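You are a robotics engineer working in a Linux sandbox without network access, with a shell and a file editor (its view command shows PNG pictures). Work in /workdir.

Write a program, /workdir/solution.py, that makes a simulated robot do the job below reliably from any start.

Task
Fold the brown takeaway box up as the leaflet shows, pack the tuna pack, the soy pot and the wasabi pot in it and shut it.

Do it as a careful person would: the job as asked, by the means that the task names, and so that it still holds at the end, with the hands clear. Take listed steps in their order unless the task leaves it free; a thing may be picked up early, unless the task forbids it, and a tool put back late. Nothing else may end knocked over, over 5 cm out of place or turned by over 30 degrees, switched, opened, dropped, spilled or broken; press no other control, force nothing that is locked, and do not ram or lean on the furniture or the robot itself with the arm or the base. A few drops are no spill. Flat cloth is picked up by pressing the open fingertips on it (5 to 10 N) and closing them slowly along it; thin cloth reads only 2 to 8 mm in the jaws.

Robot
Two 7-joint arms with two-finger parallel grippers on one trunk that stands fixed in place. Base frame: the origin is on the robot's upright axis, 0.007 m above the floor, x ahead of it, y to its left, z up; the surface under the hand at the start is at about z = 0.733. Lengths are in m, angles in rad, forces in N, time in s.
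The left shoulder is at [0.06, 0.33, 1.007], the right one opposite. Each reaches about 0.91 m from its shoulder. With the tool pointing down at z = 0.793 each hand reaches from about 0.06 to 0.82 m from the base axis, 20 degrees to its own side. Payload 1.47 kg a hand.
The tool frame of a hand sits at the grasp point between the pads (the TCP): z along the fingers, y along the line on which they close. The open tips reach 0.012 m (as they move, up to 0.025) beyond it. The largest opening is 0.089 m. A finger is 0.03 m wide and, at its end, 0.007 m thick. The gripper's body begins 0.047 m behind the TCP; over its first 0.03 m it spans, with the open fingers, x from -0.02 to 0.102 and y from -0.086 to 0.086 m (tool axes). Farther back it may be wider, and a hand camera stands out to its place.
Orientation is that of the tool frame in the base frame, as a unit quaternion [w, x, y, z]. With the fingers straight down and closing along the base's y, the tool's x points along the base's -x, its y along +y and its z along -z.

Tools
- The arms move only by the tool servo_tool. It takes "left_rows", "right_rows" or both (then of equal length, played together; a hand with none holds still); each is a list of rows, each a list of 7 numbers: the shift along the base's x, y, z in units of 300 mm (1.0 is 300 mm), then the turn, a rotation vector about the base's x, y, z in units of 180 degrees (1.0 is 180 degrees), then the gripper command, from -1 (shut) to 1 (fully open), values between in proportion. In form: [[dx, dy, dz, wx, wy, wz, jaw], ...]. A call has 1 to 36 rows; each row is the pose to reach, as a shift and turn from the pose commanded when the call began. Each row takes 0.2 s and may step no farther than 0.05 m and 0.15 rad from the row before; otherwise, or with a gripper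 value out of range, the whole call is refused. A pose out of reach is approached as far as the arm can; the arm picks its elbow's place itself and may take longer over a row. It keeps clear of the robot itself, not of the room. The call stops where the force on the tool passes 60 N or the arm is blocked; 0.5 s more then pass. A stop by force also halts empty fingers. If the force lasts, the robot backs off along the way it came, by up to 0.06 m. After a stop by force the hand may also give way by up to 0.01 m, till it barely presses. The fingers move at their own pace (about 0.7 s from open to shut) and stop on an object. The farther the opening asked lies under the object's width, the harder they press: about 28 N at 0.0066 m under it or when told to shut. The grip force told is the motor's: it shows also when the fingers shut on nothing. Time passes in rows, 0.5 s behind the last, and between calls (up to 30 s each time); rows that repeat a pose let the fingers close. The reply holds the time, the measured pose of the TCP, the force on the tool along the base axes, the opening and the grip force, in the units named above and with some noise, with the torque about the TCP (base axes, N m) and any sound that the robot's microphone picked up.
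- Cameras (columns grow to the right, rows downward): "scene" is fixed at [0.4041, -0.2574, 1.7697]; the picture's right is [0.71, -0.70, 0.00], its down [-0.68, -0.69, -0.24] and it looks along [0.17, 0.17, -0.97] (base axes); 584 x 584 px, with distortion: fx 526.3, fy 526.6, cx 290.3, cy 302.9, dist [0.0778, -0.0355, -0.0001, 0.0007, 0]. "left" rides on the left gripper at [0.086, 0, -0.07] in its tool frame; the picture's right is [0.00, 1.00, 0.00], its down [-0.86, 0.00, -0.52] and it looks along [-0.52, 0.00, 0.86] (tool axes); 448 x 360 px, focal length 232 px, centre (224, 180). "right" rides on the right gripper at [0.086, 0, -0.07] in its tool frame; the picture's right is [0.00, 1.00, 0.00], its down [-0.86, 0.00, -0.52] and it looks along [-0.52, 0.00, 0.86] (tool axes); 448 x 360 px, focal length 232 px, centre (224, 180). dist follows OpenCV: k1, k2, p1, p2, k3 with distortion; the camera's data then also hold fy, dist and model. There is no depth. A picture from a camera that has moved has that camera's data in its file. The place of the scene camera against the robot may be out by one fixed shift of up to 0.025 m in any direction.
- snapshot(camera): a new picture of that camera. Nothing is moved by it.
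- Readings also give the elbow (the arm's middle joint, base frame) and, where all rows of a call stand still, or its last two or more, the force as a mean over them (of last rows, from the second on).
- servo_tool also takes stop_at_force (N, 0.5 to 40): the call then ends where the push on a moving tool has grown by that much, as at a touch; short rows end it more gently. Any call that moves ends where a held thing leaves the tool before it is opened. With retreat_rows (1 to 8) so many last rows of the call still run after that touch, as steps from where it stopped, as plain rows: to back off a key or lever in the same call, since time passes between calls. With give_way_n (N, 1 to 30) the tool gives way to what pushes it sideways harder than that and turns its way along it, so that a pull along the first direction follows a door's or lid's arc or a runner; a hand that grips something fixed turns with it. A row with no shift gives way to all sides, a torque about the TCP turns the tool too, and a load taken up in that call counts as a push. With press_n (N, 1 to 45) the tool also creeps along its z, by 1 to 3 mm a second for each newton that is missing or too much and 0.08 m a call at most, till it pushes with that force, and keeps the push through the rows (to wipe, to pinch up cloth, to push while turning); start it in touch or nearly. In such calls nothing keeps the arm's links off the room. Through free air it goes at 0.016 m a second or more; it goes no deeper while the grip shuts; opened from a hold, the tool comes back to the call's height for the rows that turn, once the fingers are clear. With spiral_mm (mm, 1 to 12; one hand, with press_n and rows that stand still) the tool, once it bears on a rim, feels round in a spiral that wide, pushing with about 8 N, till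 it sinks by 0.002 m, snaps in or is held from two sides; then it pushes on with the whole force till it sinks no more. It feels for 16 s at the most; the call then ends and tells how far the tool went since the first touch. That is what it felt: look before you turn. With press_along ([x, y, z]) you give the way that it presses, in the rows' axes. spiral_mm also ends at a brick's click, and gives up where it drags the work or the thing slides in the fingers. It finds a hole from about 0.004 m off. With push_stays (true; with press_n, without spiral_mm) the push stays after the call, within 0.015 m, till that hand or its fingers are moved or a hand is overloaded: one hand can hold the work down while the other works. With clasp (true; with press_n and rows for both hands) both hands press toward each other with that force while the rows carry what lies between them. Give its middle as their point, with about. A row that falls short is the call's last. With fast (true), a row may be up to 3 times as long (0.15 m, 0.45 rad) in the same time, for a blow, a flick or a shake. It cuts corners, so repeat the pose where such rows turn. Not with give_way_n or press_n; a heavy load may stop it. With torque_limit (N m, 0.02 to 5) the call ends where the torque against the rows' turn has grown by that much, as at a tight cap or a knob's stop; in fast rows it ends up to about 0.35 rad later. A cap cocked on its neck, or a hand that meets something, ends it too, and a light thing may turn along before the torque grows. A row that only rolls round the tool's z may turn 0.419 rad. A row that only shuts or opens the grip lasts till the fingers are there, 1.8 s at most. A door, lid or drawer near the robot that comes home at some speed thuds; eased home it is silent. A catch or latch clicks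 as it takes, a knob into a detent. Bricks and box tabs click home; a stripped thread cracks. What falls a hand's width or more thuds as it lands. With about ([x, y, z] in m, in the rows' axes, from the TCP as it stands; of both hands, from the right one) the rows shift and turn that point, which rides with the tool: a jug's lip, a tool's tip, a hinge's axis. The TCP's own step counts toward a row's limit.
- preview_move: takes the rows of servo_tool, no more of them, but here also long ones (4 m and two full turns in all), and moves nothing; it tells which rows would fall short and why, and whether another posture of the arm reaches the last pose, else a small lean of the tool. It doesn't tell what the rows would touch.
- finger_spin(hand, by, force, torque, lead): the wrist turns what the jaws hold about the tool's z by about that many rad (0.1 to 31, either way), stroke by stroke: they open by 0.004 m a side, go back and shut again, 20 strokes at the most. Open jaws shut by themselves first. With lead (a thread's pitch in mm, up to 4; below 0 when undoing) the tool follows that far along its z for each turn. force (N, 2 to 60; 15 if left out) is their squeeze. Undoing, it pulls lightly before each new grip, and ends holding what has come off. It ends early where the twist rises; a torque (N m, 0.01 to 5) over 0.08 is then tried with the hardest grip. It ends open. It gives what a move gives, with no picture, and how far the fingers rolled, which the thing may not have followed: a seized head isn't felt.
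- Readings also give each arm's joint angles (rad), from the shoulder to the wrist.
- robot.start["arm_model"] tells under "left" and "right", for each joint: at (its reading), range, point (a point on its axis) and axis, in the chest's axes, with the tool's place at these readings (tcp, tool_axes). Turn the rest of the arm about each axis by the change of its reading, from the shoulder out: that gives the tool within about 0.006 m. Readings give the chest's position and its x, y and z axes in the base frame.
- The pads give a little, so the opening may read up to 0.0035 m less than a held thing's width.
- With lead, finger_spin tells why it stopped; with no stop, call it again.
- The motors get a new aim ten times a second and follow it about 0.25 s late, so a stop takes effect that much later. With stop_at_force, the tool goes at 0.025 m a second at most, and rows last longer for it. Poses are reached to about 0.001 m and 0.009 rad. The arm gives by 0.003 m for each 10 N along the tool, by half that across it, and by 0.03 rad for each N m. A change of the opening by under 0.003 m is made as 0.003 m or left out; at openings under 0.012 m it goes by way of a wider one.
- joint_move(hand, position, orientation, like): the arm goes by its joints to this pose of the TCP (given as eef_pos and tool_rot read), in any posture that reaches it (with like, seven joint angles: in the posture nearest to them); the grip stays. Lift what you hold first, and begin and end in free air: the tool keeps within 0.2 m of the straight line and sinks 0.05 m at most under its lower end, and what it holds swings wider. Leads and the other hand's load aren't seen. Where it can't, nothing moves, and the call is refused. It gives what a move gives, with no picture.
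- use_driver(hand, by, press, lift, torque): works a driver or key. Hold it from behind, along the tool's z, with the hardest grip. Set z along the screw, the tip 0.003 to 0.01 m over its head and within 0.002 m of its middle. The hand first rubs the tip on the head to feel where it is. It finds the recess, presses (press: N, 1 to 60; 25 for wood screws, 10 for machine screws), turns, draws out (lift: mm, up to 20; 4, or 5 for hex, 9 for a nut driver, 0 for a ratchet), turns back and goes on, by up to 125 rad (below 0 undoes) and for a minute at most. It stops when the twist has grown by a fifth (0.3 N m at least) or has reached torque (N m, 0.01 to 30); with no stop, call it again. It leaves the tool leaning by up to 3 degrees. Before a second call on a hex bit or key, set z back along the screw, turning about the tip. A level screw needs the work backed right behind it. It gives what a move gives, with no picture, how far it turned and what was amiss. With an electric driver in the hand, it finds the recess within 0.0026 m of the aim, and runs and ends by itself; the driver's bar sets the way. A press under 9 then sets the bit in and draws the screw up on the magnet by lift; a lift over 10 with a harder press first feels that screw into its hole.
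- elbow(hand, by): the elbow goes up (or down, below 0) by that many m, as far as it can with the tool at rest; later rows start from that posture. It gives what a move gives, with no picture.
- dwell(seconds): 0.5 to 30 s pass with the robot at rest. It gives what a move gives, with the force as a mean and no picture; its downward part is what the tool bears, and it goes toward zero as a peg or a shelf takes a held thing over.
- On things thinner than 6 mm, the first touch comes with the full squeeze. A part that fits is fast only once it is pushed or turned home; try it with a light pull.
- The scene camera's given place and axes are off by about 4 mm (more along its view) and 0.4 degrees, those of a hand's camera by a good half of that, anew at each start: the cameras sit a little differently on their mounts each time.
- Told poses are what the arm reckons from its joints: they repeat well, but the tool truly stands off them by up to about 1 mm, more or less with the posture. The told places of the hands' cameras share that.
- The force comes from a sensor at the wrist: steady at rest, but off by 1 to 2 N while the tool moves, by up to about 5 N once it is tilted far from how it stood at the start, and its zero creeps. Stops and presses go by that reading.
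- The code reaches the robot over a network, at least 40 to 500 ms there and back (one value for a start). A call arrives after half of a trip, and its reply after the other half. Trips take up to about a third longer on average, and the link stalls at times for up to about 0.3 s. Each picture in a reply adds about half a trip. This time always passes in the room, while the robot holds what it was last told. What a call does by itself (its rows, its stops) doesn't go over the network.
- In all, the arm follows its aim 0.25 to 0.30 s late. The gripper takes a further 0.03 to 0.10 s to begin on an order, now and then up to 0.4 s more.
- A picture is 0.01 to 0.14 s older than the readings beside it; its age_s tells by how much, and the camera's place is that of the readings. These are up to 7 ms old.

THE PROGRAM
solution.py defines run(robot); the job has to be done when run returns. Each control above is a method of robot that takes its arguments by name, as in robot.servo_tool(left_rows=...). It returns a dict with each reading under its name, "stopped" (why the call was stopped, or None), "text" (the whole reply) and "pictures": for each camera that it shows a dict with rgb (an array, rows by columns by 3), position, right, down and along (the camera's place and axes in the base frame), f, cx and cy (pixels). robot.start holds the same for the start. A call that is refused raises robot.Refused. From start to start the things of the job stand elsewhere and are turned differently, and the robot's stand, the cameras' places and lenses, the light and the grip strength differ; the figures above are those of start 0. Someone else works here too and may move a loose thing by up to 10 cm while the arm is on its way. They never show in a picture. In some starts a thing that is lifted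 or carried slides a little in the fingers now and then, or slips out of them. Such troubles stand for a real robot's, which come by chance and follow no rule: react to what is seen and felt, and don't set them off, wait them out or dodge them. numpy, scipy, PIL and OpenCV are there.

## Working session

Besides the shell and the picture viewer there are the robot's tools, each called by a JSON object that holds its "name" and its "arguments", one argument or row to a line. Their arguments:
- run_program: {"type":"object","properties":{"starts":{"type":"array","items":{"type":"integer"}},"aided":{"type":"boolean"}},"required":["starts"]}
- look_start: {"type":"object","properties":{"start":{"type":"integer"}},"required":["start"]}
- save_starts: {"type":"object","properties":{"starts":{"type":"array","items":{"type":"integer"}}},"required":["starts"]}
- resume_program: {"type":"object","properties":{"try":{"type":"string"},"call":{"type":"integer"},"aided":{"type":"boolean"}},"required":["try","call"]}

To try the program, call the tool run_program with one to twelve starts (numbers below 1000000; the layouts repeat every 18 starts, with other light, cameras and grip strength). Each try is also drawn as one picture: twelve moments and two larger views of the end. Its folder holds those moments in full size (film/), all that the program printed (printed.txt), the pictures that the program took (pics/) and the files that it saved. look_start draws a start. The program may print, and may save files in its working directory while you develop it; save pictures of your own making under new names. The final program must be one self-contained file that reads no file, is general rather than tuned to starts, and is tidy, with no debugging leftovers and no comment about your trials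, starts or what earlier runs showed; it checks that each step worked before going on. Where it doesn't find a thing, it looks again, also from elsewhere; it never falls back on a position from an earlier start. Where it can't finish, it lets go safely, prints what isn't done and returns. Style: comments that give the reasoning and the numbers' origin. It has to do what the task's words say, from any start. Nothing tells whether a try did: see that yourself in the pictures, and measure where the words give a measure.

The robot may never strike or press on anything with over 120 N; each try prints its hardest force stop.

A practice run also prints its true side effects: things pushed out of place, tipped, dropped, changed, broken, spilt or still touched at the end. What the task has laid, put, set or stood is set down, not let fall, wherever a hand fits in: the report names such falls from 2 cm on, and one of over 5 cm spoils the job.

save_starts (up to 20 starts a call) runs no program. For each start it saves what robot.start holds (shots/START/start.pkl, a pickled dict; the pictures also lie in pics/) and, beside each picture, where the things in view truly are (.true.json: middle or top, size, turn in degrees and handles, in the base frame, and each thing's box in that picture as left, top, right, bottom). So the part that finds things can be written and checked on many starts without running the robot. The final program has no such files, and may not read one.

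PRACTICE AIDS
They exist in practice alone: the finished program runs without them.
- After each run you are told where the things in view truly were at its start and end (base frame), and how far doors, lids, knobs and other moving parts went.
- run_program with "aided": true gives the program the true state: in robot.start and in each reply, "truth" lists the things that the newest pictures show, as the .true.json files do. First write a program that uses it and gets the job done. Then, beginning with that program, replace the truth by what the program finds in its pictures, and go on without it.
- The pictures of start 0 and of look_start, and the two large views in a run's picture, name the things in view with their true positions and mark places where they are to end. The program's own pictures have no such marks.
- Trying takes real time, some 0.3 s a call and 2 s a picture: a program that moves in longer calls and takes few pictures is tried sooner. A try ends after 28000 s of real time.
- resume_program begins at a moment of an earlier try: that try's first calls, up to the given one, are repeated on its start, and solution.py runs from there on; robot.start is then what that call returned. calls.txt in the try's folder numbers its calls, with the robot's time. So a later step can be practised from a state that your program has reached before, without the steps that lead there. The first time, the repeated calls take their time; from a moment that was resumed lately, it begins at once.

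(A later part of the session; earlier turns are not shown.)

{"name": "run_program", "arguments": {
  "starts": [10,28,46,64,1810,18010],
  "aided": true
}}

```text
start 10: the program ran to its end; ended at 22 s after 12 calls; force stops 0; side effects: none; picture: runs/015_start10/film.png
truly, at the start (base frame, m): brown takeaway box middle [0.492, -0.196, 0.746], turned -180.0 degrees; tuna pack middle [0.492, 0.07, 0.759], turned 14.0 degrees; brown takeaway box inside top [0.492, -0.198, 0.747], turned -180.0 degrees; soy pot middle [0.476, 0.136, 0.759], turned 14.0 degrees; wasabi pot middle [0.459, 0.204, 0.759], turned 14.0 degrees; grinder nut middle [0.461, 0.352, 0.902], turned -87.0 degrees; grinder head middle [0.461, 0.352, 0.873], turned -87.0 degrees; order tray middle [0.476, 0.136, 0.748], turned 14.0 degrees; grinder barrel middle [0.461, 0.352, 0.812], turned -87.0 degrees; grinder foot middle [0.461, 0.352, 0.824], turned -87.0 degrees; brown takeaway box inner wall middle [0.492, -0.022, 0.746], turned to 0.0 degrees (shut 90.0, open 0.0); brown takeaway box right side middle [0.38, -0.196, 0.746], turned to 0.0 degrees (shut 90.0, open 0.0); brown takeaway box wall top middle [0.492, -0.05, 0.746], turned to 0.0 degrees (shut 90.0, open 0.0); brown takeaway box right back ear middle [0.381, -0.313, 0.746], turned to 0.1 degrees (shut 90.0, open 0.0); brown takeaway box right front ear middle [0.38, -0.079, 0.746], turned to -0.0 degrees (shut 90.0, open 0.0); brown takeaway box back wall middle [0.493, -0.314, 0.746], turned to 0.0 degrees (shut 90.0, open 0.0)
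truly, at the end (base frame, m): brown takeaway box middle [0.494, -0.242, 0.746], turned -180.0 degrees; tuna pack middle [0.492, 0.07, 0.759], turned 14.0 degrees; brown takeaway box inside top [0.494, -0.243, 0.747], turned -180.0 degrees; soy pot middle [0.476, 0.136, 0.759], turned 14.0 degrees; wasabi pot middle [0.459, 0.204, 0.759], turned 14.0 degrees; brown takeaway box left side middle [0.606, -0.241, 0.746], turned to 0.0 degrees (shut 90.0, open 0.0); brown takeaway box left back ear middle [0.606, -0.358, 0.746], turned to 0.1 degrees (shut 90.0, open 0.0); brown takeaway box left front ear middle [0.606, -0.124, 0.746], turned to 0.0 degrees (shut 90.0, open 0.0); brown takeaway box back wall middle [0.494, -0.359, 0.746], turned to -0.0 degrees (shut 90.0, open 0.0); brown takeaway box front wall middle [0.494, -0.124, 0.746], turned to 0.1 degrees (shut 90.0, open 0.0); grinder nut middle [0.461, 0.352, 0.902], turned -87.0 degrees; brown takeaway box wall top middle [0.494, -0.095, 0.746], turned to 0.0 degrees (shut 90.0, open 0.0); grinder head middle [0.461, 0.352, 0.873], turned -87.0 degrees; brown takeaway box left lid wing middle [0.597, -0.474, 0.746], turned to 0.0 degrees (shut 90.0, open 0.0); brown takeaway box inner wall middle [0.494, -0.067, 0.746], turned to -0.0 degrees (shut 90.0, open 0.0); box leaflet middle [0.847, -0.048, 0.877], turned -87.0 degrees
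truly, parts that move: brown takeaway box inner wall turns from 90 (shut) to 0 (open) degrees: 0 at the start, 0 to 0 on the way, -0 at the end; brown takeaway box right side turns from 90 (shut) to 0 (open) degrees: 0 at the start, 0 to 0 on the way, 0 at the end; brown takeaway box wall top turns from 90 (shut) to 0 (open) degrees: 0 at the start, 0 to 0 on the way, 0 at the end; brown takeaway box right back ear turns from 90 (shut) to 0 (open) degrees: 0.1 at the start, 0.1 to 0.1 on the way, 0.1 at the end; brown takeaway box right front ear turns from 90 (shut) to 0 (open) degrees: -0 at the start, -0 to -0 on the way, 0 at the end; brown takeaway box back wall turns from 90 (shut) to 0 (open) degrees: 0 at the start, 0 to 0 on the way, -0 at the end; brown takeaway box left side turns from 90 (shut) to 0 (open) degrees: 0 at the start, 0 to 0 on the way, 0 at the end; brown takeaway box left back ear turns from 90 (shut) to 0 (open) degrees: 0.1 at the start, 0.1 to 0.1 on the way, 0.1 at the end
table mu 0.25 pad mu 0.54 [ 0.004 -0.044  0.   ] [0.173, 0.183, 0.003]

start 28: the program ran to its end; ended at 20 s after 11 calls; force stops 0; side effects: none; picture: runs/015_start28/film.png
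truly, at the start (base frame, m): brown takeaway box middle [0.492, -0.196, 0.746], turned -180.0 degrees; tuna pack middle [0.492, 0.07, 0.759], turned 14.0 degrees; brown takeaway box inside top [0.492, -0.198, 0.747], turned -180.0 degrees; soy pot middle [0.476, 0.136, 0.759], turned 14.0 degrees; wasabi pot middle [0.459, 0.204, 0.759], turned 14.0 degrees; brown takeaway box left side middle [0.605, -0.196, 0.746], turned to 0.0 degrees (shut 90.0, open 0.0); brown takeaway box left back ear middle [0.605, -0.313, 0.746], turned to 0.1 degrees (shut 90.0, open 0.0); brown takeaway box back wall middle [0.493, -0.314, 0.746], turned to 0.0 degrees (shut 90.0, open 0.0); grinder nut middle [0.461, 0.352, 0.902], turned -87.0 degrees; brown takeaway box left front ear middle [0.604, -0.079, 0.746], turned to -0.0 degrees (shut 90.0, open 0.0); brown takeaway box front wall middle [0.492, -0.079, 0.746], turned to 0.1 degrees (shut 90.0, open 0.0); brown takeaway box right side middle [0.38, -0.196, 0.746], turned to 0.0 degrees (shut 90.0, open 0.0); grinder head middle [0.461, 0.352, 0.873], turned -87.0 degrees; brown takeaway box wall top middle [0.492, -0.05, 0.746], turned to 0.0 degrees (shut 90.0, open 0.0); brown takeaway box right back ear middle [0.381, -0.313, 0.746], turned to 0.1 degrees (shut 90.0, open 0.0); brown takeaway box left lid wing middle [0.595, -0.429, 0.746], turned to 0.0 degrees (shut 90.0, open 0.0)
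truly, at the end (base frame, m): brown takeaway box middle [0.494, -0.236, 0.746], turned -180.0 degrees; tuna pack middle [0.492, 0.07, 0.759], turned 14.0 degrees; brown takeaway box inside top [0.494, -0.237, 0.747], turned -180.0 degrees; soy pot middle [0.476, 0.136, 0.759], turned 14.0 degrees; wasabi pot middle [0.459, 0.204, 0.759], turned 14.0 degrees; brown takeaway box left side middle [0.606, -0.235, 0.746], turned to 0.0 degrees (shut 90.0, open 0.0); brown takeaway box left back ear middle [0.606, -0.352, 0.746], turned to 0.1 degrees (shut 90.0, open 0.0); brown takeaway box left front ear middle [0.605, -0.117, 0.746], turned to 0.0 degrees (shut 90.0, open 0.0); brown takeaway box back wall middle [0.494, -0.353, 0.746], turned to 0.0 degrees (shut 90.0, open 0.0); brown takeaway box front wall middle [0.493, -0.118, 0.746], turned to 0.1 degrees (shut 90.0, open 0.0); brown takeaway box wall top middle [0.493, -0.09, 0.746], turned to 0.0 degrees (shut 90.0, open 0.0); brown takeaway box left lid wing middle [0.597, -0.468, 0.746], turned to 0.0 degrees (shut 90.0, open 0.0); brown takeaway box inner wall middle [0.492, -0.061, 0.746], turned to -0.0 degrees (shut 90.0, open 0.0); box leaflet middle [0.847, -0.048, 0.877], turned -87.0 degrees; brown takeaway box right side middle [0.381, -0.236, 0.746], turned to 0.0 degrees (shut 90.0, open 0.0); brown takeaway box lid middle [0.495, -0.465, 0.746], turned to -0.0 degrees (shut 90.0, open 0.0)
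truly, parts that move: brown takeaway box left side turns from 90 (shut) to 0 (open) degrees: 0 at the start, 0 to 0 on the way, 0 at the end; brown takeaway box left back ear turns from 90 (shut) to 0 (open) degrees: 0.1 at the start, 0.1 to 0.1 on the way, 0.1 at the end; brown takeaway box back wall turns from 90 (shut) to 0 (open) degrees: 0 at the start, 0 to 0 on the way, 0 at the end; brown takeaway box left front ear turns from 90 (shut) to 0 (open) degrees: -0 at the start, -0 to -0 on the way, 0 at the end; brown takeaway box front wall turns from 90 (shut) to 0 (open) degrees: 0.1 at the start, 0.1 to 0.1 on the way, 0.1 at the end; brown takeaway box right side turns from 90 (shut) to 0 (open) degrees: 0 at the start, 0 to 0 on the way, 0 at the end; brown takeaway box wall top turns from 90 (shut) to 0 (open) degrees: 0 at the start, 0 to 0 on the way, 0 at the end; brown takeaway box right back ear turns from 90 (shut) to 0 (open) degrees: 0.1 at the start, 0.1 to 0.1 on the way, 0.1 at the end
table mu 0.41 pad mu 0.57 [ 0.002 -0.037  0.   ] [0.173, 0.183, 0.003]

start 46: the program ran to its end; ended at 24 s after 11 calls; force stops 0; side effects: none; picture: runs/015_start46/film.png
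truly, at the start (base frame, m): brown takeaway box middle [0.492, -0.196, 0.746], turned -180.0 degrees; tuna pack middle [0.492, 0.07, 0.759], turned 14.0 degrees; brown takeaway box inside top [0.492, -0.198, 0.747], turned -180.0 degrees; soy pot middle [0.476, 0.136, 0.759], turned 14.0 degrees; wasabi pot middle [0.459, 0.204, 0.759], turned 14.0 degrees; grinder nut middle [0.461, 0.352, 0.902], turned -87.0 degrees; grinder head middle [0.461, 0.352, 0.873], turned -87.0 degrees; grinder barrel middle [0.461, 0.352, 0.812], turned -87.0 degrees; order tray middle [0.476, 0.136, 0.748], turned 14.0 degrees; grinder foot middle [0.461, 0.352, 0.824], turned -87.0 degrees; brown takeaway box right side middle [0.38, -0.196, 0.746], turned to 0.0 degrees (shut 90.0, open 0.0); brown takeaway box inner wall middle [0.492, -0.022, 0.746], turned to 0.0 degrees (shut 90.0, open 0.0); brown takeaway box right front ear middle [0.38, -0.079, 0.746], turned to -0.0 degrees (shut 90.0, open 0.0); brown takeaway box front wall middle [0.492, -0.079, 0.746], turned to 0.1 degrees (shut 90.0, open 0.0); brown takeaway box right back ear middle [0.381, -0.313, 0.746], turned to 0.1 degrees (shut 90.0, open 0.0); brown takeaway box back wall middle [0.493, -0.314, 0.746], turned to 0.0 degrees (shut 90.0, open 0.0)
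truly, at the end (base frame, m): brown takeaway box middle [0.494, -0.244, 0.746], turned -180.0 degrees; tuna pack middle [0.492, 0.07, 0.759], turned 14.0 degrees; brown takeaway box inside top [0.494, -0.246, 0.747], turned -180.0 degrees; soy pot middle [0.476, 0.136, 0.759], turned 14.0 degrees; wasabi pot middle [0.459, 0.204, 0.759], turned 14.0 degrees; brown takeaway box left side middle [0.606, -0.243, 0.746], turned to 0.0 degrees (shut 90.0, open 0.0); brown takeaway box left back ear middle [0.606, -0.36, 0.746], turned to 0.1 degrees (shut 90.0, open 0.0); brown takeaway box left front ear middle [0.605, -0.126, 0.746], turned to 0.0 degrees (shut 90.0, open 0.0); grinder nut middle [0.461, 0.352, 0.902], turned -87.0 degrees; brown takeaway box back wall middle [0.494, -0.361, 0.746], turned to -0.0 degrees (shut 90.0, open 0.0); brown takeaway box front wall middle [0.493, -0.127, 0.746], turned to 0.1 degrees (shut 90.0, open 0.0); grinder head middle [0.461, 0.352, 0.873], turned -87.0 degrees; brown takeaway box wall top middle [0.493, -0.098, 0.746], turned to 0.0 degrees (shut 90.0, open 0.0); brown takeaway box left lid wing middle [0.597, -0.476, 0.746], turned to 0.0 degrees (shut 90.0, open 0.0); brown takeaway box inner wall middle [0.493, -0.069, 0.746], turned to -0.0 degrees (shut 90.0, open 0.0); box leaflet middle [0.847, -0.048, 0.877], turned -87.0 degrees
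truly, parts that move: brown takeaway box right side turns from 90 (shut) to 0 (open) degrees: 0 at the start, 0 to 0 on the way, 0 at the end; brown takeaway box inner wall turns from 90 (shut) to 0 (open) degrees: 0 at the start, 0 to 0 on the way, -0 at the end; brown takeaway box right front ear turns from 90 (shut) to 0 (open) degrees: -0 at the start, -0 to -0 on the way, 0 at the end; brown takeaway box front wall turns from 90 (shut) to 0 (open) degrees: 0.1 at the start, 0.1 to 0.1 on the way, 0.1 at the end; brown takeaway box right back ear turns from 90 (shut) to 0 (open) degrees: 0.1 at the start, 0.1 to 0.1 on the way, 0.1 at the end; brown takeaway box back wall turns from 90 (shut) to 0 (open) degrees: 0 at the start, 0 to 0 on the way, -0 at the end; brown takeaway box left side turns from 90 (shut) to 0 (open) degrees: 0 at the start, 0 to 0 on the way, 0 at the end; brown takeaway box left back ear turns from 90 (shut) to 0 (open) degrees: 0.1 at the start, 0.1 to 0.1 on the way, 0.1 at the end
table mu 0.19 pad mu 0.56 [ 0.004 -0.047  0.   ] [0.173, 0.183, 0.003]

start 64: the program ran to its end; ended at 21 s after 11 calls; force stops 0; side effects: none; picture: runs/015_start64/film.png
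truly, at the start (base frame, m): brown takeaway box middle [0.492, -0.196, 0.746], turned -180.0 degrees; tuna pack middle [0.492, 0.07, 0.759], turned 14.0 degrees; brown takeaway box inside top [0.492, -0.198, 0.747], turned -180.0 degrees; soy pot middle [0.476, 0.136, 0.759], turned 14.0 degrees; wasabi pot middle [0.459, 0.204, 0.759], turned 14.0 degrees; brown takeaway box back wall middle [0.493, -0.314, 0.746], turned to 0.0 degrees (shut 90.0, open 0.0); brown takeaway box left back ear middle [0.605, -0.313, 0.746], turned to 0.1 degrees (shut 90.0, open 0.0); brown takeaway box right back ear middle [0.381, -0.313, 0.746], turned to 0.1 degrees (shut 90.0, open 0.0); brown takeaway box left side middle [0.605, -0.196, 0.746], turned to 0.0 degrees (shut 90.0, open 0.0); brown takeaway box right side middle [0.38, -0.196, 0.746], turned to 0.0 degrees (shut 90.0, open 0.0); brown takeaway box lid middle [0.493, -0.426, 0.746], turned to -0.0 degrees (shut 90.0, open 0.0); grinder nut middle [0.461, 0.352, 0.902], turned -87.0 degrees; brown takeaway box left lid wing middle [0.595, -0.429, 0.746], turned to 0.0 degrees (shut 90.0, open 0.0); brown takeaway box right lid wing middle [0.391, -0.429, 0.746], turned to 0.0 degrees (shut 90.0, open 0.0); grinder head middle [0.461, 0.352, 0.873], turned -87.0 degrees; brown takeaway box front wall middle [0.492, -0.079, 0.746], turned to 0.1 degrees (shut 90.0, open 0.0)
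truly, at the end (base frame, m): brown takeaway box middle [0.492, -0.198, 0.746], turned -180.0 degrees; tuna pack middle [0.492, 0.07, 0.759], turned 14.0 degrees; brown takeaway box inside top [0.492, -0.2, 0.747], turned -180.0 degrees; soy pot middle [0.476, 0.136, 0.759], turned 14.0 degrees; wasabi pot middle [0.459, 0.204, 0.759], turned 14.0 degrees; brown takeaway box left side middle [0.604, -0.198, 0.746], turned to 0.0 degrees (shut 90.0, open 0.0); brown takeaway box left back ear middle [0.605, -0.315, 0.746], turned to 0.1 degrees (shut 90.0, open 0.0); brown takeaway box left front ear middle [0.604, -0.081, 0.746], turned to 0.0 degrees (shut 90.0, open 0.0); brown takeaway box back wall middle [0.493, -0.316, 0.746], turned to -0.0 degrees (shut 90.0, open 0.0); brown takeaway box front wall middle [0.492, -0.081, 0.746], turned to 0.1 degrees (shut 90.0, open 0.0); brown takeaway box wall top middle [0.492, -0.052, 0.746], turned to 0.0 degrees (shut 90.0, open 0.0); box leaflet middle [0.847, -0.048, 0.877], turned -87.0 degrees; brown takeaway box inner wall middle [0.492, -0.024, 0.746], turned to -0.0 degrees (shut 90.0, open 0.0); grinder nut middle [0.461, 0.352, 0.902], turned -87.0 degrees; brown takeaway box right side middle [0.38, -0.199, 0.746], turned to 0.0 degrees (shut 90.0, open 0.0); brown takeaway box lid middle [0.493, -0.428, 0.746], turned to -0.0 degrees (shut 90.0, open 0.0)
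truly, parts that move: brown takeaway box back wall turns from 90 (shut) to 0 (open) degrees: 0 at the start, 0 to 0 on the way, -0 at the end; brown takeaway box left back ear turns from 90 (shut) to 0 (open) degrees: 0.1 at the start, 0.1 to 0.1 on the way, 0.1 at the end; brown takeaway box right back ear turns from 90 (shut) to 0 (open) degrees: 0.1 at the start, 0.1 to 0.1 on the way, 0.1 at the end; brown takeaway box left side turns from 90 (shut) to 0 (open) degrees: 0 at the start, 0 to 0 on the way, 0 at the end; brown takeaway box right side turns from 90 (shut) to 0 (open) degrees: 0 at the start, 0 to 0 on the way, 0 at the end; brown takeaway box lid turns from 90 (shut) to 0 (open) degrees: -0 at the start, -0 to -0 on the way, -0 at the end; brown takeaway box left lid wing turns from 90 (shut) to 0 (open) degrees: 0 at the start, 0 to 0 on the way, 0 at the end; brown takeaway box right lid wing turns from 90 (shut) to 0 (open) degrees: 0 at the start, 0 to 0 on the way, 0 at the end
table mu 0.42 pad mu 0.62 [ 0.    -0.002  0.   ] [0.173, 0.183, 0.003]

start 1810: the program ran to its end; ended at 23 s after 12 calls; force stops 0; side effects: none; picture: runs/015_start1810/film.png
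truly, at the start (base frame, m): brown takeaway box middle [0.492, -0.196, 0.746], turned -180.0 degrees; tuna pack middle [0.492, 0.07, 0.759], turned 14.0 degrees; brown takeaway box inside top [0.492, -0.198, 0.747], turned -180.0 degrees; soy pot middle [0.476, 0.136, 0.759], turned 14.0 degrees; wasabi pot middle [0.459, 0.204, 0.759], turned 14.0 degrees; grinder nut middle [0.461, 0.352, 0.902], turned -87.0 degrees; brown takeaway box right side middle [0.38, -0.196, 0.746], turned to 0.0 degrees (shut 90.0, open 0.0); grinder head middle [0.461, 0.352, 0.873], turned -87.0 degrees; brown takeaway box right back ear middle [0.381, -0.313, 0.746], turned to 0.1 degrees (shut 90.0, open 0.0); brown takeaway box right front ear middle [0.38, -0.079, 0.746], turned to -0.0 degrees (shut 90.0, open 0.0); brown takeaway box back wall middle [0.493, -0.314, 0.746], turned to 0.0 degrees (shut 90.0, open 0.0); brown takeaway box front wall middle [0.492, -0.079, 0.746], turned to 0.1 degrees (shut 90.0, open 0.0); order tray middle [0.476, 0.136, 0.748], turned 14.0 degrees; brown takeaway box wall top middle [0.492, -0.05, 0.746], turned to 0.0 degrees (shut 90.0, open 0.0); grinder barrel middle [0.461, 0.352, 0.812], turned -87.0 degrees; brown takeaway box left side middle [0.605, -0.196, 0.746], turned to 0.0 degrees (shut 90.0, open 0.0)
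truly, at the end (base frame, m): brown takeaway box middle [0.493, -0.243, 0.746], turned -180.0 degrees; tuna pack middle [0.492, 0.07, 0.759], turned 14.0 degrees; brown takeaway box inside top [0.493, -0.245, 0.747], turned -180.0 degrees; soy pot middle [0.476, 0.136, 0.759], turned 14.0 degrees; wasabi pot middle [0.459, 0.204, 0.759], turned 14.0 degrees; brown takeaway box left side middle [0.605, -0.243, 0.746], turned to 0.0 degrees (shut 90.0, open 0.0); brown takeaway box left back ear middle [0.605, -0.36, 0.746], turned to 0.1 degrees (shut 90.0, open 0.0); brown takeaway box left front ear middle [0.604, -0.125, 0.746], turned to 0.0 degrees (shut 90.0, open 0.0); brown takeaway box back wall middle [0.493, -0.361, 0.746], turned to -0.0 degrees (shut 90.0, open 0.0); brown takeaway box front wall middle [0.492, -0.126, 0.746], turned to 0.1 degrees (shut 90.0, open 0.0); brown takeaway box wall top middle [0.492, -0.097, 0.746], turned to 0.0 degrees (shut 90.0, open 0.0); brown takeaway box left lid wing middle [0.596, -0.476, 0.746], turned to 0.0 degrees (shut 90.0, open 0.0); brown takeaway box inner wall middle [0.492, -0.069, 0.746], turned to -0.0 degrees (shut 90.0, open 0.0); box leaflet middle [0.847, -0.048, 0.877], turned -87.0 degrees; grinder nut middle [0.461, 0.352, 0.902], turned -87.0 degrees; brown takeaway box right side middle [0.381, -0.244, 0.746], turned to 0.0 degrees (shut 90.0, open 0.0)
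truly, parts that move: brown takeaway box right side turns from 90 (shut) to 0 (open) degrees: 0 at the start, 0 to 0 on the way, 0 at the end; brown takeaway box right back ear turns from 90 (shut) to 0 (open) degrees: 0.1 at the start, 0.1 to 0.1 on the way, 0.1 at the end; brown takeaway box right front ear turns from 90 (shut) to 0 (open) degrees: -0 at the start, -0 to -0 on the way, 0 at the end; brown takeaway box back wall turns from 90 (shut) to 0 (open) degrees: 0 at the start, 0 to 0 on the way, -0 at the end; brown takeaway box front wall turns from 90 (shut) to 0 (open) degrees: 0.1 at the start, 0.1 to 0.1 on the way, 0.1 at the end; brown takeaway box wall top turns from 90 (shut) to 0 (open) degrees: 0 at the start, 0 to 0 on the way, 0 at the end; brown takeaway box left side turns from 90 (shut) to 0 (open) degrees: 0 at the start, 0 to 0 on the way, 0 at the end; brown takeaway box left back ear turns from 90 (shut) to 0 (open) degrees: 0.1 at the start, 0.1 to 0.1 on the way, 0.1 at the end
table mu 0.20 pad mu 0.55 [ 0.004 -0.046  0.   ] [0.173, 0.183, 0.003]

start 18010: the program ran to its end; ended at 23 s after 12 calls; force stops 0; side effects: none; picture: runs/015_start18010/film.png
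truly, at the start (base frame, m): brown takeaway box middle [0.492, -0.196, 0.746], turned -180.0 degrees; tuna pack middle [0.492, 0.07, 0.759], turned 14.0 degrees; brown takeaway box inside top [0.492, -0.198, 0.747], turned -180.0 degrees; soy pot middle [0.476, 0.136, 0.759], turned 14.0 degrees; wasabi pot middle [0.459, 0.204, 0.759], turned 14.0 degrees; grinder nut middle [0.461, 0.352, 0.902], turned -87.0 degrees; grinder head middle [0.461, 0.352, 0.873], turned -87.0 degrees; grinder barrel middle [0.461, 0.352, 0.812], turned -87.0 degrees; brown takeaway box right side middle [0.38, -0.196, 0.746], turned to 0.0 degrees (shut 90.0, open 0.0); brown takeaway box back wall middle [0.493, -0.314, 0.746], turned to 0.0 degrees (shut 90.0, open 0.0); brown takeaway box right back ear middle [0.381, -0.313, 0.746], turned to 0.1 degrees (shut 90.0, open 0.0); order tray middle [0.476, 0.136, 0.748], turned 14.0 degrees; brown takeaway box front wall middle [0.492, -0.079, 0.746], turned to 0.1 degrees (shut 90.0, open 0.0); brown takeaway box left side middle [0.605, -0.196, 0.746], turned to 0.0 degrees (shut 90.0, open 0.0); brown takeaway box right front ear middle [0.38, -0.079, 0.746], turned to -0.0 degrees (shut 90.0, open 0.0); grinder foot middle [0.461, 0.352, 0.824], turned -87.0 degrees
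truly, at the end (base frame, m): brown takeaway box middle [0.494, -0.241, 0.746], turned -180.0 degrees; tuna pack middle [0.492, 0.07, 0.759], turned 14.0 degrees; brown takeaway box inside top [0.494, -0.243, 0.747], turned -180.0 degrees; soy pot middle [0.476, 0.136, 0.759], turned 14.0 degrees; wasabi pot middle [0.459, 0.204, 0.759], turned 14.0 degrees; brown takeaway box left side middle [0.606, -0.24, 0.746], turned to 0.0 degrees (shut 90.0, open 0.0); brown takeaway box left back ear middle [0.607, -0.357, 0.746], turned to 0.1 degrees (shut 90.0, open 0.0); brown takeaway box left front ear middle [0.605, -0.123, 0.746], turned to 0.0 degrees (shut 90.0, open 0.0); brown takeaway box back wall middle [0.495, -0.358, 0.746], turned to 0.0 degrees (shut 90.0, open 0.0); brown takeaway box front wall middle [0.493, -0.124, 0.746], turned to 0.1 degrees (shut 90.0, open 0.0); grinder nut middle [0.461, 0.352, 0.902], turned -87.0 degrees; brown takeaway box wall top middle [0.493, -0.095, 0.746], turned to 0.0 degrees (shut 90.0, open 0.0); grinder head middle [0.461, 0.352, 0.873], turned -87.0 degrees; brown takeaway box left lid wing middle [0.598, -0.473, 0.746], turned to 0.0 degrees (shut 90.0, open 0.0); brown takeaway box inner wall middle [0.493, -0.066, 0.746], turned to -0.0 degrees (shut 90.0, open 0.0); box leaflet middle [0.847, -0.048, 0.877], turned -87.0 degrees
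truly, parts that move: brown takeaway box right side turns from 90 (shut) to 0 (open) degrees: 0 at the start, 0 to 0 on the way, 0 at the end; brown takeaway box back wall turns from 90 (shut) to 0 (open) degrees: 0 at the start, 0 to 0 on the way, 0 at the end; brown takeaway box right back ear turns from 90 (shut) to 0 (open) degrees: 0.1 at the start, 0.1 to 0.1 on the way, 0.1 at the end; brown takeaway box front wall turns from 90 (shut) to 0 (open) degrees: 0.1 at the start, 0.1 to 0.1 on the way, 0.1 at the end; brown takeaway box left side turns from 90 (shut) to 0 (open) degrees: 0 at the start, 0 to 0 on the way, 0 at the end; brown takeaway box right front ear turns from 90 (shut) to 0 (open) degrees: -0 at the start, -0 to -0 on the way, 0 at the end; brown takeaway box left back ear turns from 90 (shut) to 0 (open) degrees: 0.1 at the start, 0.1 to 0.1 on the way, 0.1 at the end; brown takeaway box lid turns from 90 (shut) to 0 (open) degrees: -0 at the start, -0 to -0 on the way, 0 at the end
table mu 0.31 pad mu 0.63 [ 0.003 -0.042  0.   ] [0.173, 0.183, 0.003]
```

```bash
cd /workdir; ls runs | tail -6; cat runs/*start28/log.txt
```

```text
015_start10
015_start18010
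015_start1810
015_start28
015_start46
015_start64
0/3 press r err [0.2 0.5 7.4] F [-5.9 -2.7 17.8] w 0.0892 0.9  [0.493, -0.196, 0.746] -180.0 0
1/4 drag r err [1.7 4.1 6.7] F [-0.1  4.9 11.9] w 0.09 1.7  [0.494, -0.208, 0.746] -180.0 0
2/5 drag r err [1.9 4.6 6.5] F [-0.7  5.1 12.5] w 0.09 1.7  [0.494, -0.233, 0.746] -180.0 0
3/9 press r err [0.3 0.4 5.8] F [-4.1 -0.9 10. ] w 0.0892 0.0  [0.494, -0.236, 0.746] -180.0 0
4/10 drag r err [1.2 4.  5.7] F [-1.   3.8  6.9] w 0.0896 1.2  [0.494, -0.236, 0.746] -180.0 0
```

```bash
cd /workdir && cat dev/lib.py
```

```text
import numpy as np, cv2, pickle, time, re
from scipy.spatial.transform import Rotation as Rot
np.set_printoptions(precision=4, suppress=True, linewidth=170)
HANDS=('left','right')
def unit(v):
    v=np.asarray(v,float); return v/np.linalg.norm(v)
def rot(axis,deg): return Rot.from_rotvec(unit(axis)*np.radians(deg)).as_matrix()
def frame(z,x):
    z=unit(z); x=np.asarray(x,float); x=unit(x-z*(x@z)); return np.column_stack([x,np.cross(z,x),z])
def quat2R(q): return Rot.from_quat([q[1],q[2],q[3],q[0]]).as_matrix()
def R2quat(R):
    q=Rot.from_matrix(R).as_quat(); return [float(q[3]),float(q[0]),float(q[1]),float(q[2])]
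def sind(a): return np.sin(np.radians(a))
def cosd(a): return np.cos(np.radians(a))
X,Y,Z=np.eye(3)
DOWN=frame(-Z,-X)
def jaw(w): return float(np.clip(w/0.089*2-1,-1,1))
def tip(w): return 0.0125+np.sqrt(0.055**2-(w/2-0.009)**2)-0.042
def at(P,R,w=0.,off=(0,0,0)):
    return (np.asarray(P,float)-R@(np.asarray(off,float)+[0,0,tip(w)]),R,w)
def low(R,w):
    """how far the lowest corner of the tips lies under their middle"""
    return abs(R[2,0])*0.012+abs(R[2,1])*(w/2+0.006)
LOG=open('log.txt','w')
def say(*a):
    print(*a,file=LOG,flush=True)
class Bot:
    def __init__(s,robot):
        s.r=robot; s.last=robot.start; s.T={}; s.hist=[]
        s.p={};s.R={};s.w={}; s.n=0
        for h in HANDS:
            s.sync(h); s.w[h]=s.last[h+'_opening'] if s.last[h+'_finger_force']<15 else 0.
        s.note(robot.start)
    def note(s,rep):
        for t in s.T.values(): t['old']=True
        for t in rep.get('truth',[]):
            s.T[t['name'].replace('brown takeaway box ','')]=dict(t)
    def sync(s,h):
        s.p[h]=np.array(s.last[h+'_eef_pos']); s.R[h]=quat2R(s.last[h+'_tool_rot'])
    def pos(s,h): return np.array(s.last[h+'_eef_pos'])
    def ori(s,h): return quat2R(s.last[h+'_tool_rot'])
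    def F(s,h): return np.array(s.last[h+'_ft_force'])
    def play(s,paths,solo=False,**kw):
        n=max(len(v) for v in paths.values())
        moving=list(paths)
        paths={h:list(v)+[v[-1]]*(n-len(v)) for h,v in paths.items()}
        if not solo:
            for h in HANDS: paths.setdefault(h,[s.cur(h)]*n)
        while n>0:
            a={}
            k=max(s.nrows(s.cur(h),v[0],0.049,0.149) for h,v in paths.items())
            if k>1:
                paths={h:s.seg(s.cur(h),v[0],k)+v[1:] for h,v in paths.items()}; n+=k-1
            for h,v in paths.items():
                a[h+'_rows']=[[*map(float,(p-s.p[h])/0.3),*map(float,Rot.from_matrix(R@s.R[h].T).as_rotvec()/np.pi),jaw(w)] for p,R,w in v[:36]]
            s.last=s.r.servo_tool(**a,**kw); s.note(s.last); s.n+=1
            done=min(n,36); st=s.last['stopped'] or ''
            odd=[l for l in s.last['text'].split('\n') if not l.startswith(('t:','left_','right_','chest','left joints allow','right joints allow'))]
            short=any('out of reach' in l for l in odd)
            m=re.search(r'in row (\d+)',st)
            if m: done=int(m.group(1))
            for h,v in paths.items():
                s.p[h],s.R[h],s.w[h]=v[done-1]
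                if 'measured one' in st or (h in moving and (st or short or 'press_n' in kw or 'give_way_n' in kw)): s.sync(h)
            odd=[l for l in odd if 'as much as was asked' not in l]
            if odd: say('   !',s.n,[l[:260] for l in odd])
            if short or (st and 'held thing' not in st):
                s.ok=False; return s.last
            if st: done-=1
            paths={h:v[done:] for h,v in paths.items()}; n-=done
        s.ok=True
        return s.last
    def seg(s,a,b,n):
        rv=Rot.from_matrix(b[1]@a[1].T).as_rotvec()
        return [(a[0]+(b[0]-a[0])*t,Rot.from_rotvec(rv*t).as_matrix()@a[1],a[2]+(b[2]-a[2])*t) for t in np.arange(1,n+1)/n]
    def nrows(s,a,b,step,turn):
        return max(1,int(np.ceil(max(np.linalg.norm(b[0]-a[0])/step,np.linalg.norm(Rot.from_matrix(b[1]@a[1].T).as_rotvec())/turn)-1e-9)))
    def cur(s,h): return (s.p[h],s.R[h],s.w[h])
    def go2(s,ways,step=0.04,turn=0.13,hold=0,**kw):
        cur={h:s.cur(h) for h in ways}; out={h:[] for h in ways}
        for i in range(max(len(v) for v in ways.values())):
            nx={}
            for h,v in ways.items():
                t=v[min(i,len(v)-1)]; t=tuple(t)+(None,)*(3-len(t))
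                nx[h]=tuple(c if x is None else (np.asarray(x,float) if k<2 else x) for k,(c,x) in enumerate(zip(cur[h],t)))
            n=max(s.nrows(cur[h],nx[h],step,turn) for h in ways)
            for h in ways: out[h]+=s.seg(cur[h],nx[h],n)
            cur=nx
        for h in ways: out[h]+=[out[h][-1]]*hold
        return s.play(out,**kw)
    def go(s,h,p=None,R=None,w=None,**kw): return s.go2({h:[(p,R,w)]},**kw)
    def path(s,h,way,**kw): return s.go2({h:way},**kw)
    def snap(s,c):
        r=s.r.snapshot(camera=c); s.note(r); s.n+=1; return r['pictures'][c]
    def show(s,h,tag=''):
        b=s.T.get('brown takeaway box',{})
        for k in (HANDS if h=='both' else [h]):
            say(f"{len(s.hist)}/{s.n} {tag} {k[0]}",'err',np.round((s.pos(k)-s.p[k])*1000,1),'F',s.F(k),'w',s.last[k+'_opening'],s.last[k+'_finger_force'],*([s.ang(),b.get('centre'),b.get('yaw'),b.get('tilt')] if h!='both' or k=='right' else []))
        s.hist.append((tag,{k:v for k,v in s.last.items() if k!='pictures'},pickle.loads(pickle.dumps(s.T))))
        pickle.dump(s.hist,open('hist.pkl','wb'))
    def box(s):
        b=s.T['brown takeaway box']; return np.array(b['centre']),rot(Z,b['yaw'])
    def ang(s): return ' '.join(f"{''.join(w[0] for w in k.split())}{'~' if t.get('old') else '='}{t['now']:.0f}" for k,t in sorted(s.T.items()) if 'now' in t and abs(t['now'])>1.5)
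```

```bash
cd /workdir && cat dev/e2.py && cat dev/e3.py && cat dev/e4.py && cat rect.py && cat mont.py && ls runs v
```

```text
def run(robot):
    B=Bot(robot)
    c,Rb=B.box(); z0=B.T['brown takeaway box']['foot_top_z'][0]
    def W(x,y,z): return np.array([c[0],c[1],z0])+Rb@[x,y,z]
    bx,by=Rb[:,0],Rb[:,1]
    RL=rot(bx,45)@frame(-Z,by)
    RR=frame(-Z,-by)
    Y0=0.0
    B.go2({'left':[at(W(-0.065,-0.01,0.02),RL,0.03)],'right':[at(W(0.165,Y0,0.01),RR)]},hold=2)
    B.go('left',B.p['left']-0.045*Z,step=0.002,stop_at_force=2); pL=B.p['left']
    r=0.0515; hx=0.0865
    sg=np.sign(RR[:,1]@bx)
    R,w,off=rot(by,8)@RR,0.03,(0,sg*0.015,0)
    def arc(a,d,dz=0): return at(W(hx-d+r*np.cos(np.radians(a)),Y0,dz+zz+max(0,r*np.sin(np.radians(a)))),R,w,off=off)
    zz=0.006
    B.go('right',*arc(20,-0.015));B.go('right',*arc(0,-0.005),hold=2); p=B.p['right']
    B.go('right',B.p['right']-0.02*Z,step=0.001,stop_at_force=2); zz+=B.p['right'][2]-p[2]
    def both(tag,a,d,dz=0):
        B.go2({'left':[(pL-0.02*Z+bx*(0.003+d*0.6)-0.004*by,RL)],'right':[arc(a,d,dz)]},step=0.004,hold=2); B.show('right',tag); print('      ',B.F('left'),B.T['brown takeaway box']['centre'])
    both('pre',0,0)
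    for d in [0.008,0.016]: both('pre',0,d)
    for a in [12,16,20,24,28,32,36,40,45]: both(f'a{a}',a,0.016)
    B.snap('right')
    both('free',45,-0.03)
    if B.T['right side']['now']<5: return
    R=frame(-Z,bx)
    L=B.cur('left')
    def go(*a,**k): B.go2({'left':[L],'right':[a]},**k)
    go(B.p['right']+0.05*Z);go(*at(W(0.17,0,0.06),R));go(*at(W(0.17,0,0.003),R));go(*at(W(0.15,0,0.003),R))
    def push(a,rr=0.04):
        a=np.radians(a); return at(W(hx+rr*np.cos(a)+0.0015*np.sin(a),Y0,max(0.001,0.0015+rr*np.sin(a)-0.0015*np.cos(a))),R,off=(-0.015,0,0))
    for a in [45,60,75,90,105,115]:
        go(*push(a),step=0.003,hold=2); B.show('right',f'arc {a}')
        p=B.p['right']
        go(p+0.035*bx,step=0.01,hold=2);  B.angles()
    B.snap('scene')
    robot.dwell(seconds=20); B.snap('right');B.angles()
def run(robot):
    B=Bot(robot); B.snap('scene')
    c,Rb=B.box(); z0=B.T['brown takeaway box']['foot_top_z'][0]+0.0007
    def W(x,y,z): return np.array([c[0],c[1],z0])+Rb@[x,y,z]
    bx,by=Rb[:,0],Rb[:,1]
    B.go('left',hold=6,press_n=20,push_stays=True,press_along=[0,0,-1])
    hx=0.0865;Y0=0
    R=frame(-Z,bx)
    def go(*a,**k): B.go2({'right':[a]},**k)
    go(*at(W(0.17,0,0.06),R));go(*at(W(0.17,0,0.003),R));go(*at(W(0.148,0,0.003),R))
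    def push(a,rr=0.04):
        a=np.radians(a)
        if a<1.57: return at(W(hx+0.0515*np.cos(a)+0.0015*np.sin(a),Y0,0.0015+0.0515*np.sin(a)-0.012),R,off=(-0.015,0,0))
        return at(W(hx+rr*np.cos(a)+0.0015*np.sin(a),Y0,max(0.001,0.0015+rr*np.sin(a)-0.0015*np.cos(a))),R,off=(-0.015,0,0))
    for a in [90,115,115,135,150,165]:
        now=int(B.T['right side']['now'])
        B.path('right',[push(b) for b in list(range(now,a,5))+[a]],step=0.004,hold=2); B.show('right',f'arc {a}')
        b=a
        while True:
            B.path('right',[push(b-7),push(b-15)],step=0.004,hold=2); b-=15
            print('    ',b,B.F('right'),B.ang())
            if B.T['right side']['now']>b+3: break
        if a==135:
            robot.dwell(seconds=30); B.angles()
            robot.dwell(seconds=30); B.angles()
def run(robot):
    B=Bot(robot)
    c,Rb=B.box(); z0=B.T['brown takeaway box']['foot_top_z'][0]
    def W(x,y,z): return np.array([c[0],c[1],z0])+Rb@[x,y,z]
    B.go('right',*at(W(0,0.05,0.015),DOWN,0.089))
    B.go('right',B.p['right']-0.03*Z,step=0.002,stop_at_force=2)
    p=B.p['right']
    B.go('right',p-0.008*Z,hold=1);B.show('right','press')
    B.go('right',p-0.008*Z+[0,-0.02,0],step=0.005,hold=2);B.show('right','drag')
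    B.go('right',p-0.008*Z+[0,-0.05,0],step=0.005,hold=2);B.show('right','drag'); F=B.F('right'); mt=np.hypot(*F[:2])/F[2]
    moved=B.box()[0]-c
    B.go('right',p+[0,-0.05,0.05]); c,Rb=B.box()
    B.go('right',*at(W(-0.17,0.0,0.05),DOWN,0.089))
    B.go('right',B.p['right']-0.07*Z,step=0.003,stop_at_force=2)
    p=B.p['right']
    B.go('right',p-0.006*Z,hold=1);B.show('right','press')
    B.go('right',p-0.006*Z+Rb[:,1]*0.03,step=0.005,hold=2);B.show('right','drag'); F=B.F('right')
    print('table mu %.2f pad mu %.2f'%(mt,np.hypot(*F[:2])/F[2]),moved,B.T['brown takeaway box']['size'])
    B.go('right',p+0.05*Z)
import numpy as np, cv2
def project(cam,P):
    P=np.asarray(P,float); d=P-np.asarray(cam['position'])
    z=d@np.asarray(cam['along']); x=d@np.asarray(cam['right'])/z; y=d@np.asarray(cam['down'])/z
    if 'dist' in cam:
        k1,k2,p1,p2,k3=cam['dist']; r2=x*x+y*y; g=1+r2*(k1+r2*(k2+r2*k3))
        x,y=x*g+2*p1*x*y+p2*(r2+2*x*x), y*g+p1*(r2+2*y*y)+2*p2*x*y
    return np.stack([cam['cx']+cam['f']*x, cam['cy']+cam.get('fy',cam['f'])*y],-1)
def rectify(cam,o,u,v,ur,vr,res):
    U,V=np.meshgrid(np.arange(ur[0],ur[1],res),np.arange(vr[0],vr[1],res))
    P=np.asarray(o)+U[...,None]*np.asarray(u)+V[...,None]*np.asarray(v)
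    px=project(cam,P).astype(np.float32)-0.5
    return cv2.remap(cam['rgb'],px[...,0],px[...,1],cv2.INTER_CUBIC)
import sys,glob
from PIL import Image,ImageDraw
out,cols,scale=sys.argv[1],int(sys.argv[2]),float(sys.argv[3]); fs=sys.argv[4:]
ims=[Image.open(f).convert('RGB') for f in fs]
ims=[i.resize((int(i.width*scale),int(i.height*scale)),Image.LANCZOS) for i in ims]
w=max(i.width for i in ims);h=max(i.height for i in ims)
W=Image.new('RGB',(w*cols,h*((len(ims)+cols-1)//cols)))
for k,(i,f) in enumerate(zip(ims,fs)):
    i=i.point(lambda v:int(255*(v/255)**0.75))
    ImageDraw.Draw(i).text((3,3),'/'.join(f.split('/')[-3::2]),fill=(255,255,0))
    W.paste(i,((k%cols)*w,(k//cols)*h))
W.save(out)
runs:
002_start4
003_start0
004_start1
005_start1
006_start1
007_start1
008_start1
009_start1
010_start1
011_start1
012_start1
013_start1
014_start1
015_start10
015_start18010
015_start1810
015_start28
015_start46
015_start64

v:
leaf.png
m.png
rect.png
scenes0.png
scenes1.png
scenes2.png
```

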